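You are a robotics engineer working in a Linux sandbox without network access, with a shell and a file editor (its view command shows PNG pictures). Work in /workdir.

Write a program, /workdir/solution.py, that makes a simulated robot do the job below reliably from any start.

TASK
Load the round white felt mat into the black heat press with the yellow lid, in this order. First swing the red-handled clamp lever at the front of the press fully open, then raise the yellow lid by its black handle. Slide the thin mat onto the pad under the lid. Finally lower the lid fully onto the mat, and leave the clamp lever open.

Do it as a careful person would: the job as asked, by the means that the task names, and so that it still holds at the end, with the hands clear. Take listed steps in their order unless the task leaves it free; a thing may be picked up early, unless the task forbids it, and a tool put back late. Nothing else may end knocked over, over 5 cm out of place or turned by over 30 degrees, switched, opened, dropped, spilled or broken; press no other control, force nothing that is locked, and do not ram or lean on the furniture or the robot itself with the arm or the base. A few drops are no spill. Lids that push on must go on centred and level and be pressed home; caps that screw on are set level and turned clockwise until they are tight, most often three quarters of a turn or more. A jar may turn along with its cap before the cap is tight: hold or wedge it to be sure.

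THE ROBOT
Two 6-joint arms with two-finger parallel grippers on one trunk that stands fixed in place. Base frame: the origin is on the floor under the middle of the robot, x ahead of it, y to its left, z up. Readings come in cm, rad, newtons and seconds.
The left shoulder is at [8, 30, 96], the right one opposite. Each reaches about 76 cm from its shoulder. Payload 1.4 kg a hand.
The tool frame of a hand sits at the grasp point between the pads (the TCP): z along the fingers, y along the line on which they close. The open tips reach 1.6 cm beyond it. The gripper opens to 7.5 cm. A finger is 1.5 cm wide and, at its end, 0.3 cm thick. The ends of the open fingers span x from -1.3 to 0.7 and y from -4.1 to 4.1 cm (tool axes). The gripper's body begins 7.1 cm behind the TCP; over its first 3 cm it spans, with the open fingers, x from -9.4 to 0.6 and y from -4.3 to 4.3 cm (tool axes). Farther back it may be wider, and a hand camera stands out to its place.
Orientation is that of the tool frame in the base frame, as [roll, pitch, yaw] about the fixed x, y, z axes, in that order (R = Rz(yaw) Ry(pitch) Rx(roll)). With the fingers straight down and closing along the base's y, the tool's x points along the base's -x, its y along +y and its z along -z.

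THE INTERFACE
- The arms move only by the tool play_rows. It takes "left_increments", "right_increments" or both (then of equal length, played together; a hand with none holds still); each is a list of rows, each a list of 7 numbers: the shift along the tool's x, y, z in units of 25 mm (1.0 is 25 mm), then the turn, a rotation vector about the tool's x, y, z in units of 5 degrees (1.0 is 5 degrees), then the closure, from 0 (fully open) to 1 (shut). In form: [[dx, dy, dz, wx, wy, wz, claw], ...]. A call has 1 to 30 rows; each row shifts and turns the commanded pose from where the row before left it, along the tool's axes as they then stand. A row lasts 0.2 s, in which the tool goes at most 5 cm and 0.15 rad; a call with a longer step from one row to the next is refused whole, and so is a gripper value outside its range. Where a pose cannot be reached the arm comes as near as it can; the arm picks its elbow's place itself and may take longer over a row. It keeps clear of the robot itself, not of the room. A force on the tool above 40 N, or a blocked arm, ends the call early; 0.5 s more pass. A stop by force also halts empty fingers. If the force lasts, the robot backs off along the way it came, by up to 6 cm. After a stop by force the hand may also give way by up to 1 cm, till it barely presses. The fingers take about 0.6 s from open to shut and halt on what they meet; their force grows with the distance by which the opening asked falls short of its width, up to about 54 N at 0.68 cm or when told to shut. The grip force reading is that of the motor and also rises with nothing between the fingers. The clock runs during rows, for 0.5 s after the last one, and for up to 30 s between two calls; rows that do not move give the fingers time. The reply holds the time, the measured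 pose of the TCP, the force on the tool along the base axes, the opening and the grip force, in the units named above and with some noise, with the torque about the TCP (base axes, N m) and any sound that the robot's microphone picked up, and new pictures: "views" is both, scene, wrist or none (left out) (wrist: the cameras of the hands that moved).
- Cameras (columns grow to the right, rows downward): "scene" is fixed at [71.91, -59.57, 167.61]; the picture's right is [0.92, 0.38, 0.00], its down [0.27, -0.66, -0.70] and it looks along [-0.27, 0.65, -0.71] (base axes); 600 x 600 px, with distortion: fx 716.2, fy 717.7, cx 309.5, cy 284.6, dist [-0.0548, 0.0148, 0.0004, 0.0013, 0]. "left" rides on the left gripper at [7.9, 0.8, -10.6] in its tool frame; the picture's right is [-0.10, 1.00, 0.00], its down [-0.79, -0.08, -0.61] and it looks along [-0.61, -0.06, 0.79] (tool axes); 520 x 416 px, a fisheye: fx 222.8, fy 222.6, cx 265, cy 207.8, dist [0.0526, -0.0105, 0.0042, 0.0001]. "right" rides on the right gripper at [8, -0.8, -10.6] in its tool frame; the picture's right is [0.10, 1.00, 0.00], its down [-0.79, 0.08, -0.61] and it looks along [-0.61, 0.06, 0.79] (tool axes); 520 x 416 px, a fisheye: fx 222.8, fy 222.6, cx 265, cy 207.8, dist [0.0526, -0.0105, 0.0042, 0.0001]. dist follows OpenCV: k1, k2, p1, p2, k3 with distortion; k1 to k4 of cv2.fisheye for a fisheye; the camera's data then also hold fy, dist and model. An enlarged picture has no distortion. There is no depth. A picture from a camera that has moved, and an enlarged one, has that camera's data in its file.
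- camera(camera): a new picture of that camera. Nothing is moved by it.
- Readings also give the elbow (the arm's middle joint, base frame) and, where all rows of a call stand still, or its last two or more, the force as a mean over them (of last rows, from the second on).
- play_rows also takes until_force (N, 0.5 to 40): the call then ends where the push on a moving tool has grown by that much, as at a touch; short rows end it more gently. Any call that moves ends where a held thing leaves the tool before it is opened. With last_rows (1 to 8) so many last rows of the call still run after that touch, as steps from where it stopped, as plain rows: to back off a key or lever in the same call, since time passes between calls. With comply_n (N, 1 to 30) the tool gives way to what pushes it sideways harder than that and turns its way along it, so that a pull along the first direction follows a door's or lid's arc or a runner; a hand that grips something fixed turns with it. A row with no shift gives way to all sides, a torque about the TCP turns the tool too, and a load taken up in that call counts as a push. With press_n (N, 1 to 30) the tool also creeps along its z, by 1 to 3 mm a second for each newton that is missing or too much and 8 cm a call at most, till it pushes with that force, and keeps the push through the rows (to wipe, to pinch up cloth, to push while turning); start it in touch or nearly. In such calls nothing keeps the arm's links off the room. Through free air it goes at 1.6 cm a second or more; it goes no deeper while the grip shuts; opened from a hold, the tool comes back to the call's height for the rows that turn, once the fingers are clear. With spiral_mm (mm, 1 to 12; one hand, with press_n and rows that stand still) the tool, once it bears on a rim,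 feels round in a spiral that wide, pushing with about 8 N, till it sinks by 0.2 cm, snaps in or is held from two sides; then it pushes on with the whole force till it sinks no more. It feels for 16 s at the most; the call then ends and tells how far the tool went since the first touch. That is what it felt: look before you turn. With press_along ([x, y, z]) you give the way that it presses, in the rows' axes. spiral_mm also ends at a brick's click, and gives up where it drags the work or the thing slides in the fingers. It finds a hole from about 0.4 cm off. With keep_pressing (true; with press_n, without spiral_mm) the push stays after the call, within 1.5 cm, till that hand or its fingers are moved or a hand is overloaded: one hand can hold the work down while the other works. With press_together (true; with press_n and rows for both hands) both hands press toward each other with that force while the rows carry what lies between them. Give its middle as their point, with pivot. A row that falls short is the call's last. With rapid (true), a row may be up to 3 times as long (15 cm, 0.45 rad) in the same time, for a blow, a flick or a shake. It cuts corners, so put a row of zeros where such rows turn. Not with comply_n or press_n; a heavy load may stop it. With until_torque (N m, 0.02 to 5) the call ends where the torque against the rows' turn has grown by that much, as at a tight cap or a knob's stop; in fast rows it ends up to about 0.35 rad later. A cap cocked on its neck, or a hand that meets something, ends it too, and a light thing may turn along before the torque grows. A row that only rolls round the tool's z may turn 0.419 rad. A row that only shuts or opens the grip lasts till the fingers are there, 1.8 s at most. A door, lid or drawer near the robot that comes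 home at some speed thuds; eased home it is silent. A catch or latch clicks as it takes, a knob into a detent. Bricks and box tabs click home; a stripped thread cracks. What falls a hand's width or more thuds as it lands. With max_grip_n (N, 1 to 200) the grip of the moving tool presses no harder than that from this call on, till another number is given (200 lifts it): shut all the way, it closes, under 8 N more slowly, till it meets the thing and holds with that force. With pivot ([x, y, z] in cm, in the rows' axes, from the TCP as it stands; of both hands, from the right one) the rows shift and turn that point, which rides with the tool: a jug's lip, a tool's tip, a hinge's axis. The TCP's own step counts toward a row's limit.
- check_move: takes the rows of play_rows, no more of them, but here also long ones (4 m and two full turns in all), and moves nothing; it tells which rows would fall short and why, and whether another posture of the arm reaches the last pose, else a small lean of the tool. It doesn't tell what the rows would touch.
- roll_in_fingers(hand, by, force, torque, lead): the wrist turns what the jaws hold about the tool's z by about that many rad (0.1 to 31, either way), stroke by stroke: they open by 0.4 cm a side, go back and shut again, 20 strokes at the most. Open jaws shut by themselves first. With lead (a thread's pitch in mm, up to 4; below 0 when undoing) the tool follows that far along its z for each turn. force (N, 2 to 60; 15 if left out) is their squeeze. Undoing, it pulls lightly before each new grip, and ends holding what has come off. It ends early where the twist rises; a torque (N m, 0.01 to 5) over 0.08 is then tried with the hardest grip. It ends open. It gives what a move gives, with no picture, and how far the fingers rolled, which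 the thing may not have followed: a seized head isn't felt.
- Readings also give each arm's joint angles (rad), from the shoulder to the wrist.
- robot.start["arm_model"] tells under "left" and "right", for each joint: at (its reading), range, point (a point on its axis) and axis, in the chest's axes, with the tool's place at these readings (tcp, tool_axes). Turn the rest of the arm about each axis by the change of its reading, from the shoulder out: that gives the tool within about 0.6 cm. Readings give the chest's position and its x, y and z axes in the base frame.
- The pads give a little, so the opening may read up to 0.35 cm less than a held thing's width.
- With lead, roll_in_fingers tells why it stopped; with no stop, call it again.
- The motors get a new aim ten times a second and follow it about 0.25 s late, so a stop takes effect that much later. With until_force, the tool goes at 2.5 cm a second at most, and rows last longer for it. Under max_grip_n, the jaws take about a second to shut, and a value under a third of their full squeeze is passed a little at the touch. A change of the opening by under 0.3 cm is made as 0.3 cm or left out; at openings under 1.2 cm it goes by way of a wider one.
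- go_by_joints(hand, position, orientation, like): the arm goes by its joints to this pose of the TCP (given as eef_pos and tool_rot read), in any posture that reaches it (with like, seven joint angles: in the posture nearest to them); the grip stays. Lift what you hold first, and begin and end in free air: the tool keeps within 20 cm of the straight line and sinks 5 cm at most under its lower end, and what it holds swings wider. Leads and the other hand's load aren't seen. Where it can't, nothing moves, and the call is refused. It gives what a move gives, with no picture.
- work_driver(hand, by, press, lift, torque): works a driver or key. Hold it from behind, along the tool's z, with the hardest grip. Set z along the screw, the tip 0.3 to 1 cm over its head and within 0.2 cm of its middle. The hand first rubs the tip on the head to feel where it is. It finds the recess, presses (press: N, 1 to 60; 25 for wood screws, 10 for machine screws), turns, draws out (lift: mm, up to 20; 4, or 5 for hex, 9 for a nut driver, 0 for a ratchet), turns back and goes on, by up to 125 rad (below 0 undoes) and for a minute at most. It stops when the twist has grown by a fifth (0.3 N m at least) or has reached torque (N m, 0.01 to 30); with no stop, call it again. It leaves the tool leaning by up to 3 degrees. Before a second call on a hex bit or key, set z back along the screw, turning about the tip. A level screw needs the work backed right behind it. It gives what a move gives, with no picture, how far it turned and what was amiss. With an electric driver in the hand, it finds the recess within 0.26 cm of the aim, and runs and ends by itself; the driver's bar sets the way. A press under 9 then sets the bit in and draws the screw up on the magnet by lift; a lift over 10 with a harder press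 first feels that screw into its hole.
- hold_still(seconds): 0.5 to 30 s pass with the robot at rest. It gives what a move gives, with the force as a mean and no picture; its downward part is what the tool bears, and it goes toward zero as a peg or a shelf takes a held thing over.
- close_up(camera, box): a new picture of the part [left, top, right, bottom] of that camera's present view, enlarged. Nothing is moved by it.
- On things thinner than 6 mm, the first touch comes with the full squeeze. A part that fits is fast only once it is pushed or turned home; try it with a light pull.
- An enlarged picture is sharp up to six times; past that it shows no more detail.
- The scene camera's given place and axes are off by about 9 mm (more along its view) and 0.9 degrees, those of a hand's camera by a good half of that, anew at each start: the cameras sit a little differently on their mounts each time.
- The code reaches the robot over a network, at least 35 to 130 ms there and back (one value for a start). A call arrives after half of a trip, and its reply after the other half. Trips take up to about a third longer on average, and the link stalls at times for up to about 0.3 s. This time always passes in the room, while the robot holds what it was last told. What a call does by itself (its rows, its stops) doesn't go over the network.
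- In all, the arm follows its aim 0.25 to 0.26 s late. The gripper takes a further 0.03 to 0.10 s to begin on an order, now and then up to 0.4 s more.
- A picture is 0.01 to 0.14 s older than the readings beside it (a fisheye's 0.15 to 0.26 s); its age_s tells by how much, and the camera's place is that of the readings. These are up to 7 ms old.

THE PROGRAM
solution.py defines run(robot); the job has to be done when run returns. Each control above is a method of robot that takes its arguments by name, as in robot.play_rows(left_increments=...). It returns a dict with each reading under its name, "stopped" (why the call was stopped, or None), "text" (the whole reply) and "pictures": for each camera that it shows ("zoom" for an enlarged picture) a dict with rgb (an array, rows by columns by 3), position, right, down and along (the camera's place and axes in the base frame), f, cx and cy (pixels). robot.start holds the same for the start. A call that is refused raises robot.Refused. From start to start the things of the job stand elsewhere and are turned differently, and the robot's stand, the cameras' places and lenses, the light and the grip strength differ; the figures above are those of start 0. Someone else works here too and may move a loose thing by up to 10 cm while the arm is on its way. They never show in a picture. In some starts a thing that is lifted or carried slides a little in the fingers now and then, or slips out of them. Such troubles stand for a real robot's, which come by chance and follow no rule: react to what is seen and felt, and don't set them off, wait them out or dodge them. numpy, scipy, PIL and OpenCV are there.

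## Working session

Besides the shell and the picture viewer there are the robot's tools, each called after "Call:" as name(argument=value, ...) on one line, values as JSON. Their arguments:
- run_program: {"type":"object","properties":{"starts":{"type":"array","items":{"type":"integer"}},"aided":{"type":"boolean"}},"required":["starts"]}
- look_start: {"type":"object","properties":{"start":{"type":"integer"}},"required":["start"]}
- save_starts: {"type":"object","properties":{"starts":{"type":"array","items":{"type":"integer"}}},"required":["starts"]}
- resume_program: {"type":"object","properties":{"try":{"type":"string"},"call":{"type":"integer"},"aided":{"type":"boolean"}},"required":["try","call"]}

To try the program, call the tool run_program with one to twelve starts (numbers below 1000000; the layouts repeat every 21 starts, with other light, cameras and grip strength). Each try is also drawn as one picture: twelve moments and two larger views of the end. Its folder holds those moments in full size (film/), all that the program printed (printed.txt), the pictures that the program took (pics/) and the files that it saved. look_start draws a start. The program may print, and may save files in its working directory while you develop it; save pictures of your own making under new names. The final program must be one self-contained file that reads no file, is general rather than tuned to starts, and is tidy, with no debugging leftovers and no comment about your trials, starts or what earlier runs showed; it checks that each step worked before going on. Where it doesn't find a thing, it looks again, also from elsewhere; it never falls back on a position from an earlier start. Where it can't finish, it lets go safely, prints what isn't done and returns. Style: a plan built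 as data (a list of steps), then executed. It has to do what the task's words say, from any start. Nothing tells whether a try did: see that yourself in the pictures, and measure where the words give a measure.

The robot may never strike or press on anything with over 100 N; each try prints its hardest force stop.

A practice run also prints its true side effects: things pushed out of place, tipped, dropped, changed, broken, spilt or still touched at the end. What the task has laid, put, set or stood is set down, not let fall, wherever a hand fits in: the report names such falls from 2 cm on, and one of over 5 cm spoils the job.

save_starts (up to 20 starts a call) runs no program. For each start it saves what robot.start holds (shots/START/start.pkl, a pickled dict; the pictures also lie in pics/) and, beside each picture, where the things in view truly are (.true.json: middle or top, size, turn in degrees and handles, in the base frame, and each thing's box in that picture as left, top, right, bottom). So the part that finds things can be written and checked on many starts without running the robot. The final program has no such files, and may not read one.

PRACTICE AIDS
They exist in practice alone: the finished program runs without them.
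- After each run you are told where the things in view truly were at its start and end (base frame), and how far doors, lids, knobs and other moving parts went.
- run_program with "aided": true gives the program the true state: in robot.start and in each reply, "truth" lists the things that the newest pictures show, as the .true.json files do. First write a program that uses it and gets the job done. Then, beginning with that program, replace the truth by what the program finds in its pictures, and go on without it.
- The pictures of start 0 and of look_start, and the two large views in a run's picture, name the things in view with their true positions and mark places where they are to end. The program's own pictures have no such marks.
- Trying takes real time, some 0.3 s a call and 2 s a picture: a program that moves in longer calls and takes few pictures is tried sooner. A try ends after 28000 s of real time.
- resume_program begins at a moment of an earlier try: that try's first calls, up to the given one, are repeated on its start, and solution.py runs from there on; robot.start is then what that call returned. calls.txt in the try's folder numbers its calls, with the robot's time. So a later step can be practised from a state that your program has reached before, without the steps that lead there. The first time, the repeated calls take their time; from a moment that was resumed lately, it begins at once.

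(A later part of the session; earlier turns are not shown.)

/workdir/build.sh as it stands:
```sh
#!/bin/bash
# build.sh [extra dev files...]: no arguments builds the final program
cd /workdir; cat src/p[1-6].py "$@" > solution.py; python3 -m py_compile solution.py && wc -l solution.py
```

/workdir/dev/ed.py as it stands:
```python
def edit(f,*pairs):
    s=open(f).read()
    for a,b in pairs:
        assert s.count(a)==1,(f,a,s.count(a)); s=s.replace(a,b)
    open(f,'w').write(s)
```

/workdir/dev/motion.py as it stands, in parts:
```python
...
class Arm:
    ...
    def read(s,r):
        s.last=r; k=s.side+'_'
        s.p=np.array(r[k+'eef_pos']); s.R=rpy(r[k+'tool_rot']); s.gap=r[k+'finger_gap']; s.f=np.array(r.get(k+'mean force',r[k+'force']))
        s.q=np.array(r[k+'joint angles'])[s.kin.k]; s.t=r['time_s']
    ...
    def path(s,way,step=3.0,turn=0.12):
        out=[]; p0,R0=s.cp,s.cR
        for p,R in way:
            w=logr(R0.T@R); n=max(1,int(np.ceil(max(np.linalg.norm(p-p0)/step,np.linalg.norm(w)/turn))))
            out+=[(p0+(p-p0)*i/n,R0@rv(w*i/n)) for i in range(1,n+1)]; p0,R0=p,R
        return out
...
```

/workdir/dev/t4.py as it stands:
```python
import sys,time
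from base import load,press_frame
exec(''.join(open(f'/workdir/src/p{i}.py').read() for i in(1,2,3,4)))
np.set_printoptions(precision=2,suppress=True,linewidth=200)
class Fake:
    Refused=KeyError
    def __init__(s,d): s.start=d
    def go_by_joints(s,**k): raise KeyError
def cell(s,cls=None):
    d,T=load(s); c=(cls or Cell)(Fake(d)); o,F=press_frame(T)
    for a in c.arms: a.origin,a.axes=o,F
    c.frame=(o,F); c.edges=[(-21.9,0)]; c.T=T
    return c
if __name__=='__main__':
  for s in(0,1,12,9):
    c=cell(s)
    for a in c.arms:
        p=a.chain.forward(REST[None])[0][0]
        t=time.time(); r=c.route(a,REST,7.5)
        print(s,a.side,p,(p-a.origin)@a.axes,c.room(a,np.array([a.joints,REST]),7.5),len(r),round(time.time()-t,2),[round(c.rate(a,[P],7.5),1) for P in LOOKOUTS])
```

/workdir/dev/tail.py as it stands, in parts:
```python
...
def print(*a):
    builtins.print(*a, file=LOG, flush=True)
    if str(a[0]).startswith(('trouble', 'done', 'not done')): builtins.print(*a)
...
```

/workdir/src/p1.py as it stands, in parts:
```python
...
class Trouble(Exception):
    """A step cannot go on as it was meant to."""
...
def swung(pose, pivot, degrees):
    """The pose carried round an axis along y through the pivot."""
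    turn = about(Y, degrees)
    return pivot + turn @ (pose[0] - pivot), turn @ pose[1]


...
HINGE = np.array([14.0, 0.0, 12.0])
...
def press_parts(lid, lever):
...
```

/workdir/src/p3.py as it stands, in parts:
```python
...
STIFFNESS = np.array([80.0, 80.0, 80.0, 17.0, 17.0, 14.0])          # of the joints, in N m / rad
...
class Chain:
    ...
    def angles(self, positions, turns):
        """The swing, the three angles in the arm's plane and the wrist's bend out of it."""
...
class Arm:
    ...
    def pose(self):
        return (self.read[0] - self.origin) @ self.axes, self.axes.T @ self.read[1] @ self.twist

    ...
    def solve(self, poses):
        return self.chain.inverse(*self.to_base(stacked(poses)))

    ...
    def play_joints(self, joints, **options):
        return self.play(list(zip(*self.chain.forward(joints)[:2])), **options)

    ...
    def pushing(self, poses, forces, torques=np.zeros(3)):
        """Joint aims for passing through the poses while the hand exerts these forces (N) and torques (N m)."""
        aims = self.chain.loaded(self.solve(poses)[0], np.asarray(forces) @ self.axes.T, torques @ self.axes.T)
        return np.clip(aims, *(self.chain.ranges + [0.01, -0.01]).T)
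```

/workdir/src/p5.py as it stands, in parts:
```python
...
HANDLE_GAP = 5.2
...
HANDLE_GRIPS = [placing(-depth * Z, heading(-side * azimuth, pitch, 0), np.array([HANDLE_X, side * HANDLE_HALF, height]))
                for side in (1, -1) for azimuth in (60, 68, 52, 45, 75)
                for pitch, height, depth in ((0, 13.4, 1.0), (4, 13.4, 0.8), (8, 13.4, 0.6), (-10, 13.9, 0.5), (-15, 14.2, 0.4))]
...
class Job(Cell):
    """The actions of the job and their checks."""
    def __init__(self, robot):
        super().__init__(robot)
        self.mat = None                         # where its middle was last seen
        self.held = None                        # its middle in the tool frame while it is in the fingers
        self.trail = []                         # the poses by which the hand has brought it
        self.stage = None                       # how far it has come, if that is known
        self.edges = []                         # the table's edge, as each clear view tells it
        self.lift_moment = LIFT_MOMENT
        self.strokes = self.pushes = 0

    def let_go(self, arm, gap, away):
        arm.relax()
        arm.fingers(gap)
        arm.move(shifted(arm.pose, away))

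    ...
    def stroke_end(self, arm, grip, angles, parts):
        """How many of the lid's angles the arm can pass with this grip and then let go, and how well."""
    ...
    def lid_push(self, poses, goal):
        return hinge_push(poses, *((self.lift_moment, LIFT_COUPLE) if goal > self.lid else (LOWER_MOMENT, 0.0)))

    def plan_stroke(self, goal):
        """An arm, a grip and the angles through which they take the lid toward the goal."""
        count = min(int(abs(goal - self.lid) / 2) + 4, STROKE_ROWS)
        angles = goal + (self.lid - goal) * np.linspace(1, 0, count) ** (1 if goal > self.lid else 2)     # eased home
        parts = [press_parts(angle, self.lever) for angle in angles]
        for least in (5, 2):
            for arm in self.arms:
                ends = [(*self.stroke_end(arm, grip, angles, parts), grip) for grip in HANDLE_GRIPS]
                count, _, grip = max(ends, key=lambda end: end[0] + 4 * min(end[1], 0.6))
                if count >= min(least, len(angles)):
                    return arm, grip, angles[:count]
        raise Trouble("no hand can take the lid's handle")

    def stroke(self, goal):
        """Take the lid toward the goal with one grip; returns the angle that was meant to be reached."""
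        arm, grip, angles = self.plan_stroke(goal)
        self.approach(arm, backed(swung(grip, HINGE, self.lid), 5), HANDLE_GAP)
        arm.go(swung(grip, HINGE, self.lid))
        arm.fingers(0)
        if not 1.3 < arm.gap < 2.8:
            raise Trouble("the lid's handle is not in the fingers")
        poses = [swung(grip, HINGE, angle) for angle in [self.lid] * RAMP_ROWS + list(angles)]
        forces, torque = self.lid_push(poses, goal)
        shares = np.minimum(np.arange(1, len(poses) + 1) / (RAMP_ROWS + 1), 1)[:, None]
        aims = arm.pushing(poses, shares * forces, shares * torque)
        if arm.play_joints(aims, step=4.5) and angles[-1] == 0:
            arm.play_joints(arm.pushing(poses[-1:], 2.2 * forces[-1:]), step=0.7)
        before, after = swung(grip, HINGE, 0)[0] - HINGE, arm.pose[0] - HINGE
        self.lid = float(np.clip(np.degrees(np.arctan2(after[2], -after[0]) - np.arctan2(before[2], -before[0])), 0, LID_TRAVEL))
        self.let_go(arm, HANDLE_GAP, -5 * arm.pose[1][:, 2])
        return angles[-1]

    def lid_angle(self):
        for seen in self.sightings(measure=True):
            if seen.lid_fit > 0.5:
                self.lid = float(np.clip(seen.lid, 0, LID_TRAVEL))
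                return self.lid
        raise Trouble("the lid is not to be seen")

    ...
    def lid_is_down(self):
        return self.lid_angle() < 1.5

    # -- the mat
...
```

```bash
cd /workdir/dev && cat > w9.py <<'EOF'
from t4 import *
exec(open('/workdir/src/p5.py').read())
def att(R):
    z = R[:, 2]; return '(%d,%d)' % (round(np.degrees(np.arctan2(z[1], z[0]))), round(np.degrees(-np.arcsin(z[2]))))
for s in (0,1,12,15):
  c=cell(s,Job); c.lever=65
  for lid in (0,10,20,26,32):
    c.lid=lid; angles=np.linspace(lid,58,min(int((58-lid)/2)+4,25)); parts=[press_parts(a,65) for a in angles]
    o=[]
    for arm in c.arms:
        ends=[(*c.stroke_end(arm,g,angles,parts),g) for g in HANDLE_GRIPS]
        n,b,g=max(ends,key=lambda end: end[0] + 4 * min(end[1], 0.6))
        if n:
            P=[swung(g,HINGE,a) for a in angles[:n]]; j,_=arm.solve(P); aims=arm.pushing(P,*c.lid_push(P,58))
            tq=(aims-j)*STIFFNESS
            o.append('%s %s to %.0f q%.2f maxtorque %s elbow %.2f'%(arm.side[0],att(g[1]),angles[n-1],b,np.abs(tq).max(0).round(1),j[-1,2]-arm.chain.zero[2]))
    print(s,lid,*o,sep=' | ')
EOF
time python3 w9.py; cd ..; grep -B3 -A1 thud runs/041_start{20,3,33}/log.txt | cut -c1-160
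```

```text
0 | 0 | r (-60,0) to 39 q0.45 maxtorque [2.9 8.9 7.1 2.1 0.5 1.2] elbow 0.32 | l (-68,0) to 56 q0.92 maxtorque [10.9 12.3  8.6  4.5  2.3  1.3] elbow 0.54
0 | 10 | r (-60,-15) to 48 q0.29 maxtorque [3.3 8.2 6.7 1.8 1.8 1.2] elbow 0.38 | l (-60,-10) to 58 q1.00 maxtorque [11.1 11.7  8.2  4.2  2.4  1.2] elbow 0.52
0 | 20 | r (-60,-15) to 48 q1.00 maxtorque [3.3 7.5 6.7 1.7 1.8 1.2] elbow 0.43 | l (-60,-10) to 58 q1.00 maxtorque [11.1 10.9  8.1  4.   2.4  1.2] elbow 0.52
0 | 26 | r (-60,-15) to 48 q1.00 maxtorque [3.3 6.8 6.6 1.7 1.8 1.2] elbow 0.40 | l (-60,-10) to 58 q1.00 maxtorque [11.1 10.3  7.8  3.8  2.4  1.2] elbow 0.52
0 | 32 | r (-60,-15) to 48 q0.93 maxtorque [3.3 6.  6.2 1.7 1.8 1.2] elbow 0.35 | l (-60,-10) to 58 q1.00 maxtorque [11.1  9.5  7.4  3.5  2.4  1.2] elbow 0.52
1 | 0 | r (-60,0) to 29 q0.76 maxtorque [2.3 9.9 7.1 2.1 0.5 1.3] elbow 0.51 | l (-68,-10) to 58 q0.34 maxtorque [11.1 12.   8.3  4.5  2.5  1.3] elbow 0.56
1 | 10 | r (-52,-10) to 38 q0.99 maxtorque [2.8 9.4 7.3 2.4 1.1 1.1] elbow 0.38 | l (-68,-10) to 58 q1.00 maxtorque [11.1 11.6  8.3  4.3  2.5  1.3] elbow 0.56
1 | 20 | r (-52,-15) to 41 q1.00 maxtorque [3.  8.4 7.1 2.2 1.4 1.1] elbow 0.38 | l (-60,-15) to 58 q1.00 maxtorque [11.2 10.8  8.   3.9  2.4  1.2] elbow 0.44
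1 | 26 | r (-45,-15) to 41 q0.98 maxtorque [3.  7.8 7.3 2.5 1.2 1. ] elbow 0.37 | l (-60,-15) to 58 q1.00 maxtorque [11.2 10.1  7.8  3.7  2.4  1.2] elbow 0.44
1 | 32 | r (-60,-15) to 40 q1.00 maxtorque [2.9 6.7 5.9 1.6 1.7 1.2] elbow 0.37 | l (-60,-15) to 58 q1.00 maxtorque [11.2  9.3  7.4  3.4  2.4  1.2] elbow 0.44
12 | 0 | r (-60,0) to 29 q0.77 maxtorque [1.8 9.5 6.8 1.8 0.3 1.2] elbow 0.52 | l (-60,0) to 58 q0.76 maxtorque [10.3 11.4  8.4  4.3  2.1  1.2] elbow 0.45
12 | 10 | r (-45,-15) to 42 q0.26 maxtorque [2.3 9.  7.3 2.4 1.1 1. ] elbow 0.33 | l (-60,0) to 58 q0.94 maxtorque [10.3 11.1  8.4  4.2  2.1  1.2] elbow 0.45
12 | 20 | r (-60,-15) to 41 q0.70 maxtorque [2.3 8.  6.4 1.4 1.7 1.2] elbow 0.33 | l (-60,0) to 58 q0.95 maxtorque [10.3 10.4  8.4  4.   2.1  1.2] elbow 0.45
12 | 26 | r (-52,-15) to 41 q1.00 maxtorque [2.3 7.4 6.8 1.9 1.4 1.1] elbow 0.38 | l (-60,0) to 58 q0.95 maxtorque [10.3  9.7  8.1  3.8  2.1  1.2] elbow 0.45
12 | 32 | r (-45,-15) to 42 q0.99 maxtorque [2.3 6.6 6.6 2.3 1.1 1. ] elbow 0.37 | l (-60,0) to 58 q0.95 maxtorque [10.3  8.9  7.7  3.5  2.1  1.2] elbow 0.45
15 | 0 | r (-60,0) to 53 q0.49 maxtorque [2.8 6.1 6.9 1.9 0.4 1.3] elbow 0.59
15 | 10 | r (-45,-10) to 58 q0.65 maxtorque [2.9 5.9 7.5 2.6 1.  1. ] elbow 0.65
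15 | 20 | r (-60,-10) to 58 q1.00 maxtorque [2.9 5.  6.6 1.7 1.3 1.2] elbow 0.76
15 | 26 | r (-60,-10) to 58 q1.00 maxtorque [2.9 4.5 6.6 1.6 1.3 1.2] elbow 0.76
15 | 32 | r (-60,-10) to 58 q1.00 maxtorque [2.9 3.9 6.4 1.6 1.3 1.2] elbow 0.76
runs/041_start20/log.txt-  stroke left (-68,-10) [55.07  0.  ]
runs/041_start20/log.txt-  look c172 l [ 2.1 11.6 32. ](-67,12) fit 0.70 0.66 0.00 lid 55.0 lever 63.6 org [70.9 -4.6 80.1] tw [0.6 0.9 2.2]
runs/041_start20/log.txt-  fingers c180 (0,) gap 2.16 at [ 3.08  6.47 31.04]
runs/041_start20/log.txt:   !! NOTE call 181 heard: thud
runs/041_start20/log.txt-   !! STOP call 182 stopped in row 10 (left hand): the arm was blocked; the commanded pose is now the measured one
--
runs/041_start3/log.txt-  stroke left (-75,0) [52.59  0.  ]
runs/041_start3/log.txt-  look c169 l [ 1.7 11.7 31.5](-79,11) fit 0.77 0.75 0.00 lid 52.9 lever 65.0 org [71.5 -4.7 79.6] tw [1.5 0.  4.5]
runs/041_start3/log.txt-  fingers c178 (0,) gap 2.05 at [ 1.77  5.92 30.26]
runs/041_start3/log.txt:   !! NOTE call 179 heard: thud
runs/041_start3/log.txt-   !! STOP call 180 stopped in row 11 (left hand): the arm was blocked; the commanded pose is now the measured one
--
runs/041_start33/log.txt-  stroke left (-60,0) [53.29  0.  ]
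runs/041_start33/log.txt-  look c177 l [ 0.6 10.4 31.4](-73,24) fit 0.69 0.62 0.00 lid 53.2 lever 65.0 org [66.8 -1.3 81.3] tw [-1.6  3.4 -2.9]
runs/041_start33/log.txt-  fingers c188 (0,) gap 2.06 at [ 2.14  5.97 29.83]
runs/041_start33/log.txt:   !! NOTE call 189 heard: thud
runs/041_start33/log.txt-  fingers c192 (5.2,) gap 5.15 at [-7.88  6.53 13.41]
real	0m21.813s
user	0m21.387s
sys	0m0.579s
```

```bash
cd /workdir && python3 - <<'EOF'
import sys; sys.path.insert(0,'/workdir/dev')
from ed import edit
edit('src/p5.py',
("""        self.strokes = self.pushes = 0
""","""        self.pressed_home = False               # whether the last stroke took the lid all the way down
        self.strokes = self.pushes = 0
"""),
("""        if arm.play_joints(aims, step=4.5) and angles[-1] == 0:
""","""        self.pressed_home = arm.play_joints(aims, step=4.5) and angles[-1] == 0
        if self.pressed_home:
"""),
("""        return self.lid_angle() < 1.5
""","""        return self.lid_angle() < 1.5 and self.pressed_home
"""))
EOF
cat > dev/x.py <<'EOF'

FIRST,LAST=0,3
_ps=Job.plan_stroke
def ps(self,goal):
    arms=self.arms
    if self.strokes>=1+(self.robot.start['left_eef_pos'][0]*100//1)%2: self.arms=arms[::-1]
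    try: return _ps(self,goal)
    finally: self.arms=arms
Job.plan_stroke=ps
EOF
./build.sh dev/tail.py dev/x.py
```

```text
1446 solution.py
```

Call:
run_program(starts=[22,40,33,21], aided=true)

```text
start 22: the program ran to its end; ended at 118 s after 76 calls; force stops 0; side effects: none; picture: runs/042_start22/film.png
truly, at the start (base frame, cm): heat press clamp lever middle [60.5, -14.4, 95.8], turned to -0.0 degrees (shut 0.0, open 65.0); heat press lid middle [70.7, -4.3, 89.9], turned to -0.0 degrees (shut 0.0, open 65.0); felt slipmat middle [46.4, 4.7, 80.1], turned -46.0 degrees; board wiper middle [37.5, 23.3, 81.5], turned 135.0 degrees; heat press temperature knob middle [63.3, -18.0, 83.7], turned to -0.0 degrees (shut -135.0, open 135.0); desk fan speed dial middle [57.6, 25.1, 84.7], turned to 0.0 degrees (shut 0.0, open 120.0); sprung clamp tongue middle [61.9, -13.1, 90.0], slid to 0.22 (shut 0.0, open 0.5); heat press switch middle [66.7, -21.7, 83.1], turned to -18.0 degrees (shut -18.0, open 18.0); desk fan middle [62.6, 30.0, 99.9], turned -45.0 degrees; desk fan vanes middle [59.6, 27.1, 106.5], turned to 0.0 degrees (shut 0.0, open 180.0); fan cord middle [67.1, 45.6, 83.8]; fan plug middle [68.5, 50.1, 97.0], turned -45.0 degrees; heat press middle [72.8, -2.1, 88.0], turned -45.0 degrees
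truly, at the end (base frame, cm): heat press clamp lever middle [55.5, -19.4, 89.3], turned to 65.0 degrees (shut 0.0, open 65.0); heat press lid middle [73.6, -1.3, 102.3], turned to 54.7 degrees (shut 0.0, open 65.0); felt slipmat middle [46.4, 4.7, 80.1], turned -46.0 degrees; heat press pad top [70.7, -4.2, 87.2], turned -45.0 degrees; sprung clamp tongue middle [68.7, -6.2, 112.6], slid to -0.0 (shut 0.0, open 0.5); desk fan vanes middle [59.6, 27.1, 106.5], turned to 0.0 degrees (shut 0.0, open 180.0); heat press middle [72.8, -2.1, 88.0], turned -45.0 degrees; desk fan middle [62.6, 30.0, 99.9], turned -45.0 degrees; desk fan speed dial middle [57.6, 25.1, 84.7], turned to 0.0 degrees (shut 0.0, open 120.0); heat press temperature knob middle [63.3, -18.0, 83.7], turned to 0.0 degrees (shut -135.0, open 135.0); heat press switch middle [66.7, -21.7, 83.1], turned to -18.0 degrees (shut -18.0, open 18.0); succulent middle [97.6, 26.9, 115.3], turned 135.0 degrees; board wiper middle [37.5, 23.3, 81.5], turned 135.0 degrees
truly, parts that move: heat press clamp lever turns from 0 (shut) to 65 (open) degrees: -0 at the start, -0 to 65 on the way, 65 at the end; heat press lid turns from 0 (shut) to 65 (open) degrees: -0 at the start, -0 to 54.7 on the way, 54.7 at the end; heat press temperature knob turns from -135 (shut) to 135 (open) degrees: -0 at the start, -0 to -0 on the way, 0 at the end; desk fan speed dial turns from 0 (shut) to 120 (open) degrees: 0 at the start, 0 to 0 on the way, 0 at the end; sprung clamp tongue slides from 0 (shut) to 5 (open) mm: 2.2 at the start, -0 to 2.2 on the way, -0 at the end; heat press switch turns from -18 (shut) to 18 (open) degrees: -18 at the start, -18 to -18 on the way, -18 at the end; desk fan vanes turns from 0 (shut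) to 180 (open) degrees: 0 at the start, 0 to 0 on the way, 0 at the end

start 40: the program ran to its end; ended at 127 s after 86 calls; force stops 1, the hardest at 40 N; side effects: none; picture: runs/042_start40/film.png
truly, at the start (base frame, cm): heat press clamp lever middle [60.5, -14.4, 95.8], turned to -0.0 degrees (shut 0.0, open 65.0); heat press lid middle [70.7, -4.3, 89.9], turned to -0.0 degrees (shut 0.0, open 65.0); felt slipmat middle [48.4, 9.5, 80.1], turned -145.0 degrees; board wiper middle [37.5, 23.3, 81.5], turned 135.0 degrees; heat press temperature knob middle [63.3, -18.0, 83.7], turned to -0.0 degrees (shut -135.0, open 135.0); desk fan speed dial middle [57.6, 25.1, 84.7], turned to 0.0 degrees (shut 0.0, open 120.0); sprung clamp tongue middle [61.9, -13.1, 90.0], slid to 0.22 (shut 0.0, open 0.5); desk fan middle [62.6, 30.0, 99.9], turned -45.0 degrees; desk fan vanes middle [59.6, 27.1, 106.5], turned to 0.0 degrees (shut 0.0, open 180.0); fan cord middle [67.1, 45.6, 83.8]; fan plug middle [68.5, 50.1, 97.0], turned -45.0 degrees; heat press middle [72.8, -2.1, 88.0], turned -45.0 degrees
truly, at the end (base frame, cm): heat press clamp lever middle [55.5, -19.4, 89.3], turned to 65.0 degrees (shut 0.0, open 65.0); heat press lid middle [73.9, -1.1, 102.6], turned to 56.4 degrees (shut 0.0, open 65.0); felt slipmat middle [48.4, 9.5, 80.1], turned -145.0 degrees; heat press pad top [70.7, -4.2, 87.2], turned -45.0 degrees; sprung clamp tongue middle [69.2, -5.8, 113.1], slid to -0.0 (shut 0.0, open 0.5); desk fan vanes middle [59.6, 27.1, 106.5], turned to 0.0 degrees (shut 0.0, open 180.0); heat press middle [72.8, -2.1, 88.0], turned -45.0 degrees; desk fan middle [62.6, 30.0, 99.9], turned -45.0 degrees; desk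 fan speed dial middle [57.6, 25.1, 84.7], turned to 0.0 degrees (shut 0.0, open 120.0); heat press temperature knob middle [63.3, -18.0, 83.7], turned to -0.0 degrees (shut -135.0, open 135.0); succulent middle [97.6, 26.9, 115.3], turned 135.0 degrees; board wiper middle [37.5, 23.3, 81.5], turned 135.0 degrees
truly, parts that move: heat press clamp lever turns from 0 (shut) to 65 (open) degrees: -0 at the start, -0 to 65 on the way, 65 at the end; heat press lid turns from 0 (shut) to 65 (open) degrees: -0 at the start, -0 to 56.5 on the way, 56.4 at the end; heat press temperature knob turns from -135 (shut) to 135 (open) degrees: -0 at the start, -0 to -0 on the way, -0 at the end; desk fan speed dial turns from 0 (shut) to 120 (open) degrees: 0 at the start, 0 to 0 on the way, 0 at the end; sprung clamp tongue slides from 0 (shut) to 5 (open) mm: 2.2 at the start, -0 to 2.2 on the way, -0 at the end; desk fan vanes turns from 0 (shut) to 180 (open) degrees: 0 at the start, 0 to 0 on the way, 0 at the end; heat press switch turns from -18 (shut) to 18 (open) degrees: -18 at the start, -18 to -18 on the way, -18 at the end

start 33: the program ran to its end; ended at 115 s after 79 calls; force stops 0; side effects: none; picture: runs/042_start33/film.png
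truly, at the start (base frame, cm): heat press clamp lever middle [57.0, -10.9, 95.8], turned to -0.0 degrees (shut 0.0, open 65.0); heat press lid middle [67.1, -0.8, 89.9], turned to -0.0 degrees (shut 0.0, open 65.0); felt slipmat middle [41.0, 8.2, 80.1], turned -117.0 degrees; heat press pad top [67.2, -0.7, 87.2], turned -45.0 degrees; board wiper middle [33.9, 26.9, 81.5], turned 135.0 degrees; desk fan speed dial middle [54.1, 28.6, 84.7], turned to 0.0 degrees (shut 0.0, open 120.0); heat press temperature knob middle [59.8, -14.5, 83.7], turned to -0.0 degrees (shut -135.0, open 135.0); heat press switch middle [63.2, -18.2, 83.1], turned to -18.0 degrees (shut -18.0, open 18.0); sprung clamp tongue middle [58.3, -9.6, 90.0], slid to 0.22 (shut 0.0, open 0.5); desk fan middle [59.0, 33.6, 99.9], turned -45.0 degrees; desk fan vanes middle [56.1, 30.6, 106.5], turned to 0.0 degrees (shut 0.0, open 180.0); fan cord middle [63.6, 49.1, 83.8]; fan plug middle [64.9, 53.6, 97.0], turned -45.0 degrees; heat press middle [69.3, 1.4, 88.0], turned -45.0 degrees
truly, at the end (base frame, cm): heat press clamp lever middle [52.0, -15.9, 89.3], turned to 65.0 degrees (shut 0.0, open 65.0); heat press lid middle [70.2, 2.3, 102.3], turned to 55.1 degrees (shut 0.0, open 65.0); felt slipmat middle [41.0, 8.2, 80.1], turned -117.0 degrees; heat press pad top [67.2, -0.7, 87.2], turned -45.0 degrees; sprung clamp tongue middle [65.3, -2.6, 112.7], slid to -0.0 (shut 0.0, open 0.5); desk fan vanes middle [56.1, 30.6, 106.5], turned to 0.0 degrees (shut 0.0, open 180.0); heat press middle [69.3, 1.4, 88.0], turned -45.0 degrees; desk fan middle [59.0, 33.6, 99.9], turned -45.0 degrees; desk fan speed dial middle [54.1, 28.6, 84.7], turned to 0.0 degrees (shut 0.0, open 120.0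); heat press temperature knob middle [59.8, -14.5, 83.7], turned to 0.0 degrees (shut -135.0, open 135.0); succulent middle [94.0, 30.4, 115.3], turned 135.0 degrees; heat press switch middle [63.2, -18.2, 83.1], turned to -18.0 degrees (shut -18.0, open 18.0); board wiper middle [33.9, 26.9, 81.5], turned 135.0 degrees
truly, parts that move: heat press clamp lever turns from 0 (shut) to 65 (open) degrees: -0 at the start, -0 to 65 on the way, 65 at the end; heat press lid turns from 0 (shut) to 65 (open) degrees: -0 at the start, -0 to 55.1 on the way, 55.1 at the end; desk fan speed dial turns from 0 (shut) to 120 (open) degrees: 0 at the start, 0 to 0 on the way, 0 at the end; heat press temperature knob turns from -135 (shut) to 135 (open) degrees: -0 at the start, -0 to -0 on the way, 0 at the end; heat press switch turns from -18 (shut) to 18 (open) degrees: -18 at the start, -18 to -18 on the way, -18 at the end; sprung clamp tongue slides from 0 (shut) to 5 (open) mm: 2.2 at the start, -0 to 2.2 on the way, -0 at the end; desk fan vanes turns from 0 (shut) to 180 (open) degrees: 0 at the start, 0 to 0 on the way, 0 at the end

start 21: the program ran to its end; ended at 116 s after 75 calls; force stops 0; side effects: none; picture: runs/042_start21/film.png
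truly, at the start (base frame, cm): heat press clamp lever middle [57.0, -18.0, 95.8], turned to -0.0 degrees (shut 0.0, open 65.0); heat press lid middle [67.1, -7.8, 89.9], turned to -0.0 degrees (shut 0.0, open 65.0); felt slipmat middle [44.0, 5.7, 80.1], turned -127.0 degrees; board wiper middle [33.9, 19.8, 81.5], turned 135.0 degrees; heat press temperature knob middle [59.8, -21.5, 83.7], turned to -0.0 degrees (shut -135.0, open 135.0); sprung clamp tongue middle [58.3, -16.6, 90.0], slid to 0.22 (shut 0.0, open 0.5); heat press switch middle [63.2, -25.2, 83.1], turned to -18.0 degrees (shut -18.0, open 18.0); desk fan speed dial middle [54.1, 21.5, 84.7], turned to 0.0 degrees (shut 0.0, open 120.0); desk fan middle [59.0, 26.5, 99.9], turned -45.0 degrees; desk fan vanes middle [56.1, 23.6, 106.5], turned to 0.0 degrees (shut 0.0, open 180.0); fan cord middle [63.6, 42.1, 83.8]; fan plug middle [64.9, 46.5, 97.0], turned -45.0 degrees; heat press middle [69.3, -5.7, 88.0], turned -45.0 degrees
truly, at the end (base frame, cm): heat press clamp lever middle [52.0, -23.0, 89.3], turned to 65.0 degrees (shut 0.0, open 65.0); heat press lid middle [70.3, -4.6, 102.6], turned to 56.5 degrees (shut 0.0, open 65.0); felt slipmat middle [44.0, 5.7, 80.1], turned -127.0 degrees; heat press pad top [67.2, -7.8, 87.2], turned -45.0 degrees; sprung clamp tongue middle [65.7, -9.3, 113.1], slid to -0.0 (shut 0.0, open 0.5); desk fan vanes middle [56.1, 23.6, 106.5], turned to 0.0 degrees (shut 0.0, open 180.0); heat press middle [69.3, -5.7, 88.0], turned -45.0 degrees; desk fan middle [59.0, 26.5, 99.9], turned -45.0 degrees; desk fan speed dial middle [54.1, 21.5, 84.7], turned to 0.0 degrees (shut 0.0, open 120.0); heat press temperature knob middle [59.8, -21.5, 83.7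], turned to 0.0 degrees (shut -135.0, open 135.0); succulent middle [94.0, 23.3, 115.3], turned 135.0 degrees; board wiper middle [33.9, 19.8, 81.5], turned 135.0 degrees
truly, parts that move: heat press clamp lever turns from 0 (shut) to 65 (open) degrees: -0 at the start, -0 to 65 on the way, 65 at the end; heat press lid turns from 0 (shut) to 65 (open) degrees: -0 at the start, -0 to 56.5 on the way, 56.5 at the end; heat press temperature knob turns from -135 (shut) to 135 (open) degrees: -0 at the start, -0 to -0 on the way, 0 at the end; sprung clamp tongue slides from 0 (shut) to 5 (open) mm: 2.2 at the start, -0 to 2.2 on the way, -0 at the end; heat press switch turns from -18 (shut) to 18 (open) degrees: -18 at the start, -18 to -18 on the way, -18 at the end; desk fan speed dial turns from 0 (shut) to 120 (open) degrees: 0 at the start, 0 to 0 on the way, 0 at the end; desk fan vanes turns from 0 (shut) to 180 (open) degrees: 0 at the start, 0 to 0 on the way, 0 at the end
```

```bash
cd /workdir && cat > dev/st.sh <<'EOF'
#!/bin/bash
# the lid strokes of a run
for d in /workdir/runs/$1_start*; do echo -n "$(basename $d):"; grep "stroke\|passed its\|check lid_is\|thud\|out of reach\|blocked" $d/log.txt | sed 's/check lid_is_.* TRUE lever=[0-9.]*//; s/mat=.*//; s/!! STOP call [0-9]* stopped in row \([0-9]*\).*blocked.*/BLOCK\1/; s/!! STOP call [0-9]* stopped in row \([0-9]*\).*/STOP\1/; s/!! NOTE.*out of reach.*/REACH/; s/!! NOTE.*thud.*/THUD/; s/stroke \(.\)[a-z]*/| \1/; s/lid=//' | tr '\n' ' ' | tr -s ' '; echo; done
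EOF
chmod +x dev/st.sh; dev/st.sh 042
```

```text
042_start21: -0.0 | r (-60,0) [ 0. 36.25] 33.1 | l (-60,-10) [33.06 58. ] BLOCK21 53.3 | l (-60,-10) [52.94 58. ] BLOCK11 56.5 
042_start22: -0.0 | r (-75,-10) [ 0.35 31.58] 25.1 | l (-68,-15) [25.36 58. ] BLOCK25 50.5 | l (-60,-15) [50.64 58. ] BLOCK12 54.7 
042_start33: -0.0 | r (-60,0) [ 0. 31.42] 29.4 | l (-60,0) [29.59 58. ] 52.2 | l (-60,0) [52.21 58. ] 55.1 
042_start40: -0.0 | r (-75,-10) [ 0. 31.42] STOP19 23.1 | l (-60,-15) [21.49 58. ] BLOCK27 53.7 | l (-68,-10) [52.74 58. ] BLOCK11 56.4 
```

```bash
cd /workdir && python3 - <<'EOF'
import sys; sys.path.insert(0,'/workdir/dev')
from ed import edit
edit('src/p5.py',
("""        self.pressed_home = False """,
"""        self.stalled = None                     # the arm whose last stroke hardly moved the lid
        self.pressed_home = False """),
("""        for least in (5, 2):
            for arm in self.arms:
                ends = [(*self.stroke_end(arm, grip, angles, parts), grip) for grip in HANDLE_GRIPS]
                count, _, grip = max(ends, key=lambda end: end[0] + 4 * min(end[1], 0.6))
                if count >= min(least, len(angles)):
                    return arm, grip, angles[:count]
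        raise Trouble("no hand can take the lid's handle")
""","""        options = []
        for arm, grip in itertools.product(self.arms, HANDLE_GRIPS):
            count, ease = self.stroke_end(arm, grip, angles, parts)
            if count > 1:
                options.append((arm is not self.stalled, count + 4 * min(ease, 0.6), arm, grip, angles[:count]))
        if not options:
            raise Trouble("no hand can take the lid's handle")
        return max(options, key=lambda option: option[:2])[2:]
"""),
("""        self.let_go(arm, HANDLE_GAP, -5 * arm.pose[1][:, 2])
        return angles[-1]
""","""        self.stalled = arm if abs(self.lid - angles[0]) < 0.3 * abs(angles[-1] - angles[0]) else None
        self.let_go(arm, HANDLE_GAP, -5 * arm.pose[1][:, 2])
        return angles[-1]
"""))
EOF
cat > dev/x.py <<'EOF'

FIRST,LAST=0,3
EOF
./build.sh dev/tail.py dev/x.py
```

```text
1442 solution.py
```

Call:
run_program(starts=[22,33,21], aided=true)

```text
start 22: the program ran to its end; ended at 116 s after 81 calls; force stops 0; side effects: none; picture: runs/043_start22/film.png
truly, at the start (base frame, cm): heat press clamp lever middle [60.5, -14.4, 95.8], turned to -0.0 degrees (shut 0.0, open 65.0); heat press lid middle [70.7, -4.3, 89.9], turned to -0.0 degrees (shut 0.0, open 65.0); felt slipmat middle [46.4, 4.7, 80.1], turned -46.0 degrees; board wiper middle [37.5, 23.3, 81.5], turned 135.0 degrees; heat press temperature knob middle [63.3, -18.0, 83.7], turned to -0.0 degrees (shut -135.0, open 135.0); desk fan speed dial middle [57.6, 25.1, 84.7], turned to 0.0 degrees (shut 0.0, open 120.0); sprung clamp tongue middle [61.9, -13.1, 90.0], slid to 0.22 (shut 0.0, open 0.5); heat press switch middle [66.7, -21.7, 83.1], turned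 to -18.0 degrees (shut -18.0, open 18.0); desk fan middle [62.6, 30.0, 99.9], turned -45.0 degrees; desk fan vanes middle [59.6, 27.1, 106.5], turned to 0.0 degrees (shut 0.0, open 180.0); fan cord middle [67.1, 45.6, 83.8]; fan plug middle [68.5, 50.1, 97.0], turned -45.0 degrees; heat press middle [72.8, -2.1, 88.0], turned -45.0 degrees
truly, at the end (base frame, cm): heat press clamp lever middle [55.5, -19.4, 89.3], turned to 65.0 degrees (shut 0.0, open 65.0); heat press lid middle [73.8, -1.2, 102.4], turned to 55.6 degrees (shut 0.0, open 65.0); felt slipmat middle [46.4, 4.7, 80.1], turned -46.0 degrees; heat press pad top [70.7, -4.2, 87.2], turned -45.0 degrees; sprung clamp tongue middle [69.0, -6.0, 112.9], slid to -0.0 (shut 0.0, open 0.5); desk fan vanes middle [59.6, 27.1, 106.5], turned to 0.0 degrees (shut 0.0, open 180.0); heat press middle [72.8, -2.1, 88.0], turned -45.0 degrees; desk fan middle [62.6, 30.0, 99.9], turned -45.0 degrees; desk fan speed dial middle [57.6, 25.1, 84.7], turned to 0.0 degrees (shut 0.0, open 120.0); heat press temperature knob middle [63.3, -18.0, 83.7], turned to 0.0 degrees (shut -135.0, open 135.0); heat press switch middle [66.7, -21.7, 83.1], turned to -18.0 degrees (shut -18.0, open 18.0); succulent middle [97.6, 26.9, 115.3], turned 135.0 degrees; board wiper middle [37.5, 23.3, 81.5], turned 135.0 degrees
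truly, parts that move: heat press clamp lever turns from 0 (shut) to 65 (open) degrees: -0 at the start, -0 to 65 on the way, 65 at the end; heat press lid turns from 0 (shut) to 65 (open) degrees: -0 at the start, -0 to 55.7 on the way, 55.6 at the end; heat press temperature knob turns from -135 (shut) to 135 (open) degrees: -0 at the start, -0 to -0 on the way, 0 at the end; desk fan speed dial turns from 0 (shut) to 120 (open) degrees: 0 at the start, 0 to 0 on the way, 0 at the end; sprung clamp tongue slides from 0 (shut) to 5 (open) mm: 2.2 at the start, -0 to 2.2 on the way, -0 at the end; heat press switch turns from -18 (shut) to 18 (open) degrees: -18 at the start, -18 to -18 on the way, -18 at the end; desk fan vanes turns from 0 (shut) to 180 (open) degrees: 0 at the start, 0 to 0 on the way, 0 at the end

start 33: the program ran to its end; ended at 74 s after 47 calls; force stops 0; side effects: none; picture: runs/043_start33/film.png
truly, at the start (base frame, cm): heat press clamp lever middle [57.0, -10.9, 95.8], turned to -0.0 degrees (shut 0.0, open 65.0); heat press lid middle [67.1, -0.8, 89.9], turned to -0.0 degrees (shut 0.0, open 65.0); felt slipmat middle [41.0, 8.2, 80.1], turned -117.0 degrees; heat press pad top [67.2, -0.7, 87.2], turned -45.0 degrees; board wiper middle [33.9, 26.9, 81.5], turned 135.0 degrees; desk fan speed dial middle [54.1, 28.6, 84.7], turned to 0.0 degrees (shut 0.0, open 120.0); heat press temperature knob middle [59.8, -14.5, 83.7], turned to -0.0 degrees (shut -135.0, open 135.0); heat press switch middle [63.2, -18.2, 83.1], turned to -18.0 degrees (shut -18.0, open 18.0); sprung clamp tongue middle [58.3, -9.6, 90.0], slid to 0.22 (shut 0.0, open 0.5); desk fan middle [59.0, 33.6, 99.9], turned -45.0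 degrees; desk fan vanes middle [56.1, 30.6, 106.5], turned to 0.0 degrees (shut 0.0, open 180.0); fan cord middle [63.6, 49.1, 83.8]; fan plug middle [64.9, 53.6, 97.0], turned -45.0 degrees; heat press middle [69.3, 1.4, 88.0], turned -45.0 degrees
truly, at the end (base frame, cm): heat press clamp lever middle [52.0, -15.9, 89.3], turned to 65.0 degrees (shut 0.0, open 65.0); heat press lid middle [70.0, 2.1, 102.1], turned to 53.8 degrees (shut 0.0, open 65.0); felt slipmat middle [41.0, 8.2, 80.1], turned -117.0 degrees; heat press pad top [67.2, -0.7, 87.2], turned -45.0 degrees; sprung clamp tongue middle [65.0, -2.9, 112.4], slid to -0.0 (shut 0.0, open 0.5); desk fan vanes middle [56.1, 30.6, 106.5], turned to 0.0 degrees (shut 0.0, open 180.0); heat press middle [69.3, 1.4, 88.0], turned -45.0 degrees; desk fan middle [59.0, 33.6, 99.9], turned -45.0 degrees; heat press temperature knob middle [59.8, -14.5, 83.7], turned to 0.0 degrees (shut -135.0, open 135.0); desk fan speed dial middle [54.1, 28.6, 84.7], turned to 0.0 degrees (shut 0.0, open 120.0); heat press switch middle [63.2, -18.2, 83.1], turned to -18.0 degrees (shut -18.0, open 18.0); succulent middle [94.0, 30.4, 115.3], turned 135.0 degrees; board wiper middle [33.9, 26.9, 81.5], turned 135.0 degrees
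truly, parts that move: heat press clamp lever turns from 0 (shut) to 65 (open) degrees: -0 at the start, -0 to 65 on the way, 65 at the end; heat press lid turns from 0 (shut) to 65 (open) degrees: -0 at the start, -0 to 53.9 on the way, 53.8 at the end; desk fan speed dial turns from 0 (shut) to 120 (open) degrees: 0 at the start, 0 to 0 on the way, 0 at the end; heat press temperature knob turns from -135 (shut) to 135 (open) degrees: -0 at the start, -0 to -0 on the way, 0 at the end; heat press switch turns from -18 (shut) to 18 (open) degrees: -18 at the start, -18 to -18 on the way, -18 at the end; sprung clamp tongue slides from 0 (shut) to 5 (open) mm: 2.2 at the start, -0 to 2.2 on the way, -0 at the end; desk fan vanes turns from 0 (shut) to 180 (open) degrees: 0 at the start, 0 to 0 on the way, 0 at the end

start 21: the program ran to its end; ended at 97 s after 65 calls; force stops 0; side effects: none; picture: runs/043_start21/film.png
truly, at the start (base frame, cm): heat press clamp lever middle [57.0, -18.0, 95.8], turned to -0.0 degrees (shut 0.0, open 65.0); heat press lid middle [67.1, -7.8, 89.9], turned to -0.0 degrees (shut 0.0, open 65.0); felt slipmat middle [44.0, 5.7, 80.1], turned -127.0 degrees; board wiper middle [33.9, 19.8, 81.5], turned 135.0 degrees; heat press temperature knob middle [59.8, -21.5, 83.7], turned to -0.0 degrees (shut -135.0, open 135.0); sprung clamp tongue middle [58.3, -16.6, 90.0], slid to 0.22 (shut 0.0, open 0.5); heat press switch middle [63.2, -25.2, 83.1], turned to -18.0 degrees (shut -18.0, open 18.0); desk fan speed dial middle [54.1, 21.5, 84.7], turned to 0.0 degrees (shut 0.0, open 120.0); desk fan middle [59.0, 26.5, 99.9], turned -45.0 degrees; desk fan vanes middle [56.1, 23.6, 106.5], turned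 to 0.0 degrees (shut 0.0, open 180.0); fan cord middle [63.6, 42.1, 83.8]; fan plug middle [64.9, 46.5, 97.0], turned -45.0 degrees; heat press middle [69.3, -5.7, 88.0], turned -45.0 degrees
truly, at the end (base frame, cm): heat press clamp lever middle [52.0, -23.0, 89.3], turned to 65.0 degrees (shut 0.0, open 65.0); heat press lid middle [70.1, -4.9, 102.2], turned to 54.2 degrees (shut 0.0, open 65.0); felt slipmat middle [44.0, 5.7, 80.1], turned -127.0 degrees; heat press pad top [67.2, -7.8, 87.2], turned -45.0 degrees; sprung clamp tongue middle [65.1, -9.9, 112.5], slid to -0.0 (shut 0.0, open 0.5); desk fan vanes middle [56.1, 23.6, 106.5], turned to 0.0 degrees (shut 0.0, open 180.0); heat press middle [69.3, -5.7, 88.0], turned -45.0 degrees; desk fan middle [59.0, 26.5, 99.9], turned -45.0 degrees; desk fan speed dial middle [54.1, 21.5, 84.7], turned to 0.0 degrees (shut 0.0, open 120.0); heat press temperature knob middle [59.8, -21.5, 83.7], turned to 0.0 degrees (shut -135.0, open 135.0); succulent middle [94.0, 23.3, 115.3], turned 135.0 degrees; board wiper middle [33.9, 19.8, 81.5], turned 135.0 degrees
truly, parts that move: heat press clamp lever turns from 0 (shut) to 65 (open) degrees: -0 at the start, -0 to 65 on the way, 65 at the end; heat press lid turns from 0 (shut) to 65 (open) degrees: -0 at the start, -0 to 54.3 on the way, 54.2 at the end; heat press temperature knob turns from -135 (shut) to 135 (open) degrees: -0 at the start, -0 to -0 on the way, 0 at the end; sprung clamp tongue slides from 0 (shut) to 5 (open) mm: 2.2 at the start, -0 to 2.2 on the way, -0 at the end; heat press switch turns from -18 (shut) to 18 (open) degrees: -18 at the start, -18 to -18 on the way, -18 at the end; desk fan speed dial turns from 0 (shut) to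 120 (open) degrees: 0 at the start, 0 to 0 on the way, 0 at the end; desk fan vanes turns from 0 (shut) to 180 (open) degrees: 0 at the start, 0 to 0 on the way, 0 at the end
```

```bash
cd /workdir && dev/st.sh 043
```

```text
043_start21: -0.0 | l (-68,0) [ 0. 55.58] BLOCK29 48.2 | l (-60,0) [47.77 58. ] BLOCK14 54.2 
043_start22: -0.0 | l (-75,-10) [ 0.36 53.2 ] BLOCK28 42.1 | l (-68,-10) [42.27 58. ] BLOCK16 52.9 | l (-60,-15) [52.4 58. ] BLOCK11 55.6 
043_start33: -0.0 | l (-60,0) [ 0. 58.] BLOCK30 53.8 
```

```bash
cd /workdir && sed -n '/^raise/,$p' runs/043_start22/log.txt | cut -c1-190 | head -40; grep -n "play_rows" runs/043_start22/calls.txt | sed -n '20,34p' | cut -c1-120
```

```text
raise the lid
  stroke left (-75,-10) [ 0.36 53.2 ]
  look c35 l [-8.2 10.6 13.1](-74,-9) fit 0.49 0.59 0.33 lid 0.4 lever 63.7 org [70.6 -5.2 81.1] tw [0.2 0.4 2.6]
  fingers c43 (0,) gap 2.1 at [-7.59  6.56 14.05]
   !! STOP call 44 stopped in row 28 (left hand): the arm was blocked; the commanded pose is now the measured one
  fingers c47 (5.2,) gap 5.18 at [-0.27  6.9  27.91]
  -> c48 t=78.6 Fmax=11 lid=43.0 held=None
  survey c49 fit 0.73 0.74 0.47 lid 42.3 lever 63.7
  check lid_is_up False lid=42.3 lever=63.7 TRUE lever=65.0 lid=42.1 mat=[-10.9  23.5   0.1] tilt=0
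raise the lid
  stroke left (-68,-10) [42.27 58.  ]
  look c51 l [-2.7 10.4 28. ](-67,8) fit 0.74 0.65 0.00 lid 42.2 lever 63.7 org [70.4 -4.7 81.1] tw [-0.2  0.8  3.1]
  fingers c58 (0,) gap 2.13 at [-0.57  6.6  28.03]
   !! STOP call 59 stopped in row 16 (left hand): the arm was blocked; the commanded pose is now the measured one
  fingers c62 (5.2,) gap 5.21 at [ 2.85  6.77 30.52]
  -> c63 t=96.1 Fmax=14 lid=54.0 held=None
  survey c64 fit 0.58 0.49 0.47 lid 52.9 lever 63.9
  look c65 l [ 1.6 11.2 31.2](-74,15) fit 0.76 0.73 0.00 lid 52.4 lever 63.7 org [70.4 -4.7 81.1] tw [-0.2  0.8  3.1]
  check lid_is_up False lid=52.4 lever=63.7 TRUE lever=65.0 lid=52.9 mat=[-10.9  23.5   0.1] tilt=0
raise the lid
  stroke left (-60,-15) [52.4 58. ]
  look c67 l [ 0.1 10.4 31. ](-59,14) fit 0.86 0.82 0.00 lid 52.5 lever 63.7 org [70.3 -4.4 81.2] tw [-0.7  0.8  3.7]
  fingers c75 (0,) gap 2.17 at [ 2.61  6.71 30.42]
   !! STOP call 76 stopped in row 11 (left hand): the arm was blocked; the commanded pose is now the measured one
  fingers c79 (5.2,) gap 5.18 at [ 3.4   6.82 31.06]
  -> c80 t=115.5 Fmax=15 lid=55.0 held=None
  survey c81 fit 0.62 0.55 0.50 lid 55.5 lever 63.9
  check lid_is_up True lid=55.5 lever=63.7 TRUE lever=65.0 lid=55.6 mat=[-10.9  23.5   0.1] tilt=0
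[]
28:28 45.1 s play_rows
29:29 46.7 s play_rows
32:32 52.4 s play_rows
33:33 59.1 s play_rows
34:34 60.2 s play_rows
36:36 61.3 s play_rows
37:37 62.1 s play_rows
38:38 62.9 s play_rows
39:39 63.7 s play_rows
40:40 65.1 s play_rows
41:41 65.9 s play_rows
42:42 66.8 s play_rows
43:43 67.8 s play_rows
44:44 74.5 s play_rows
46:46 76.2 s play_rows
```

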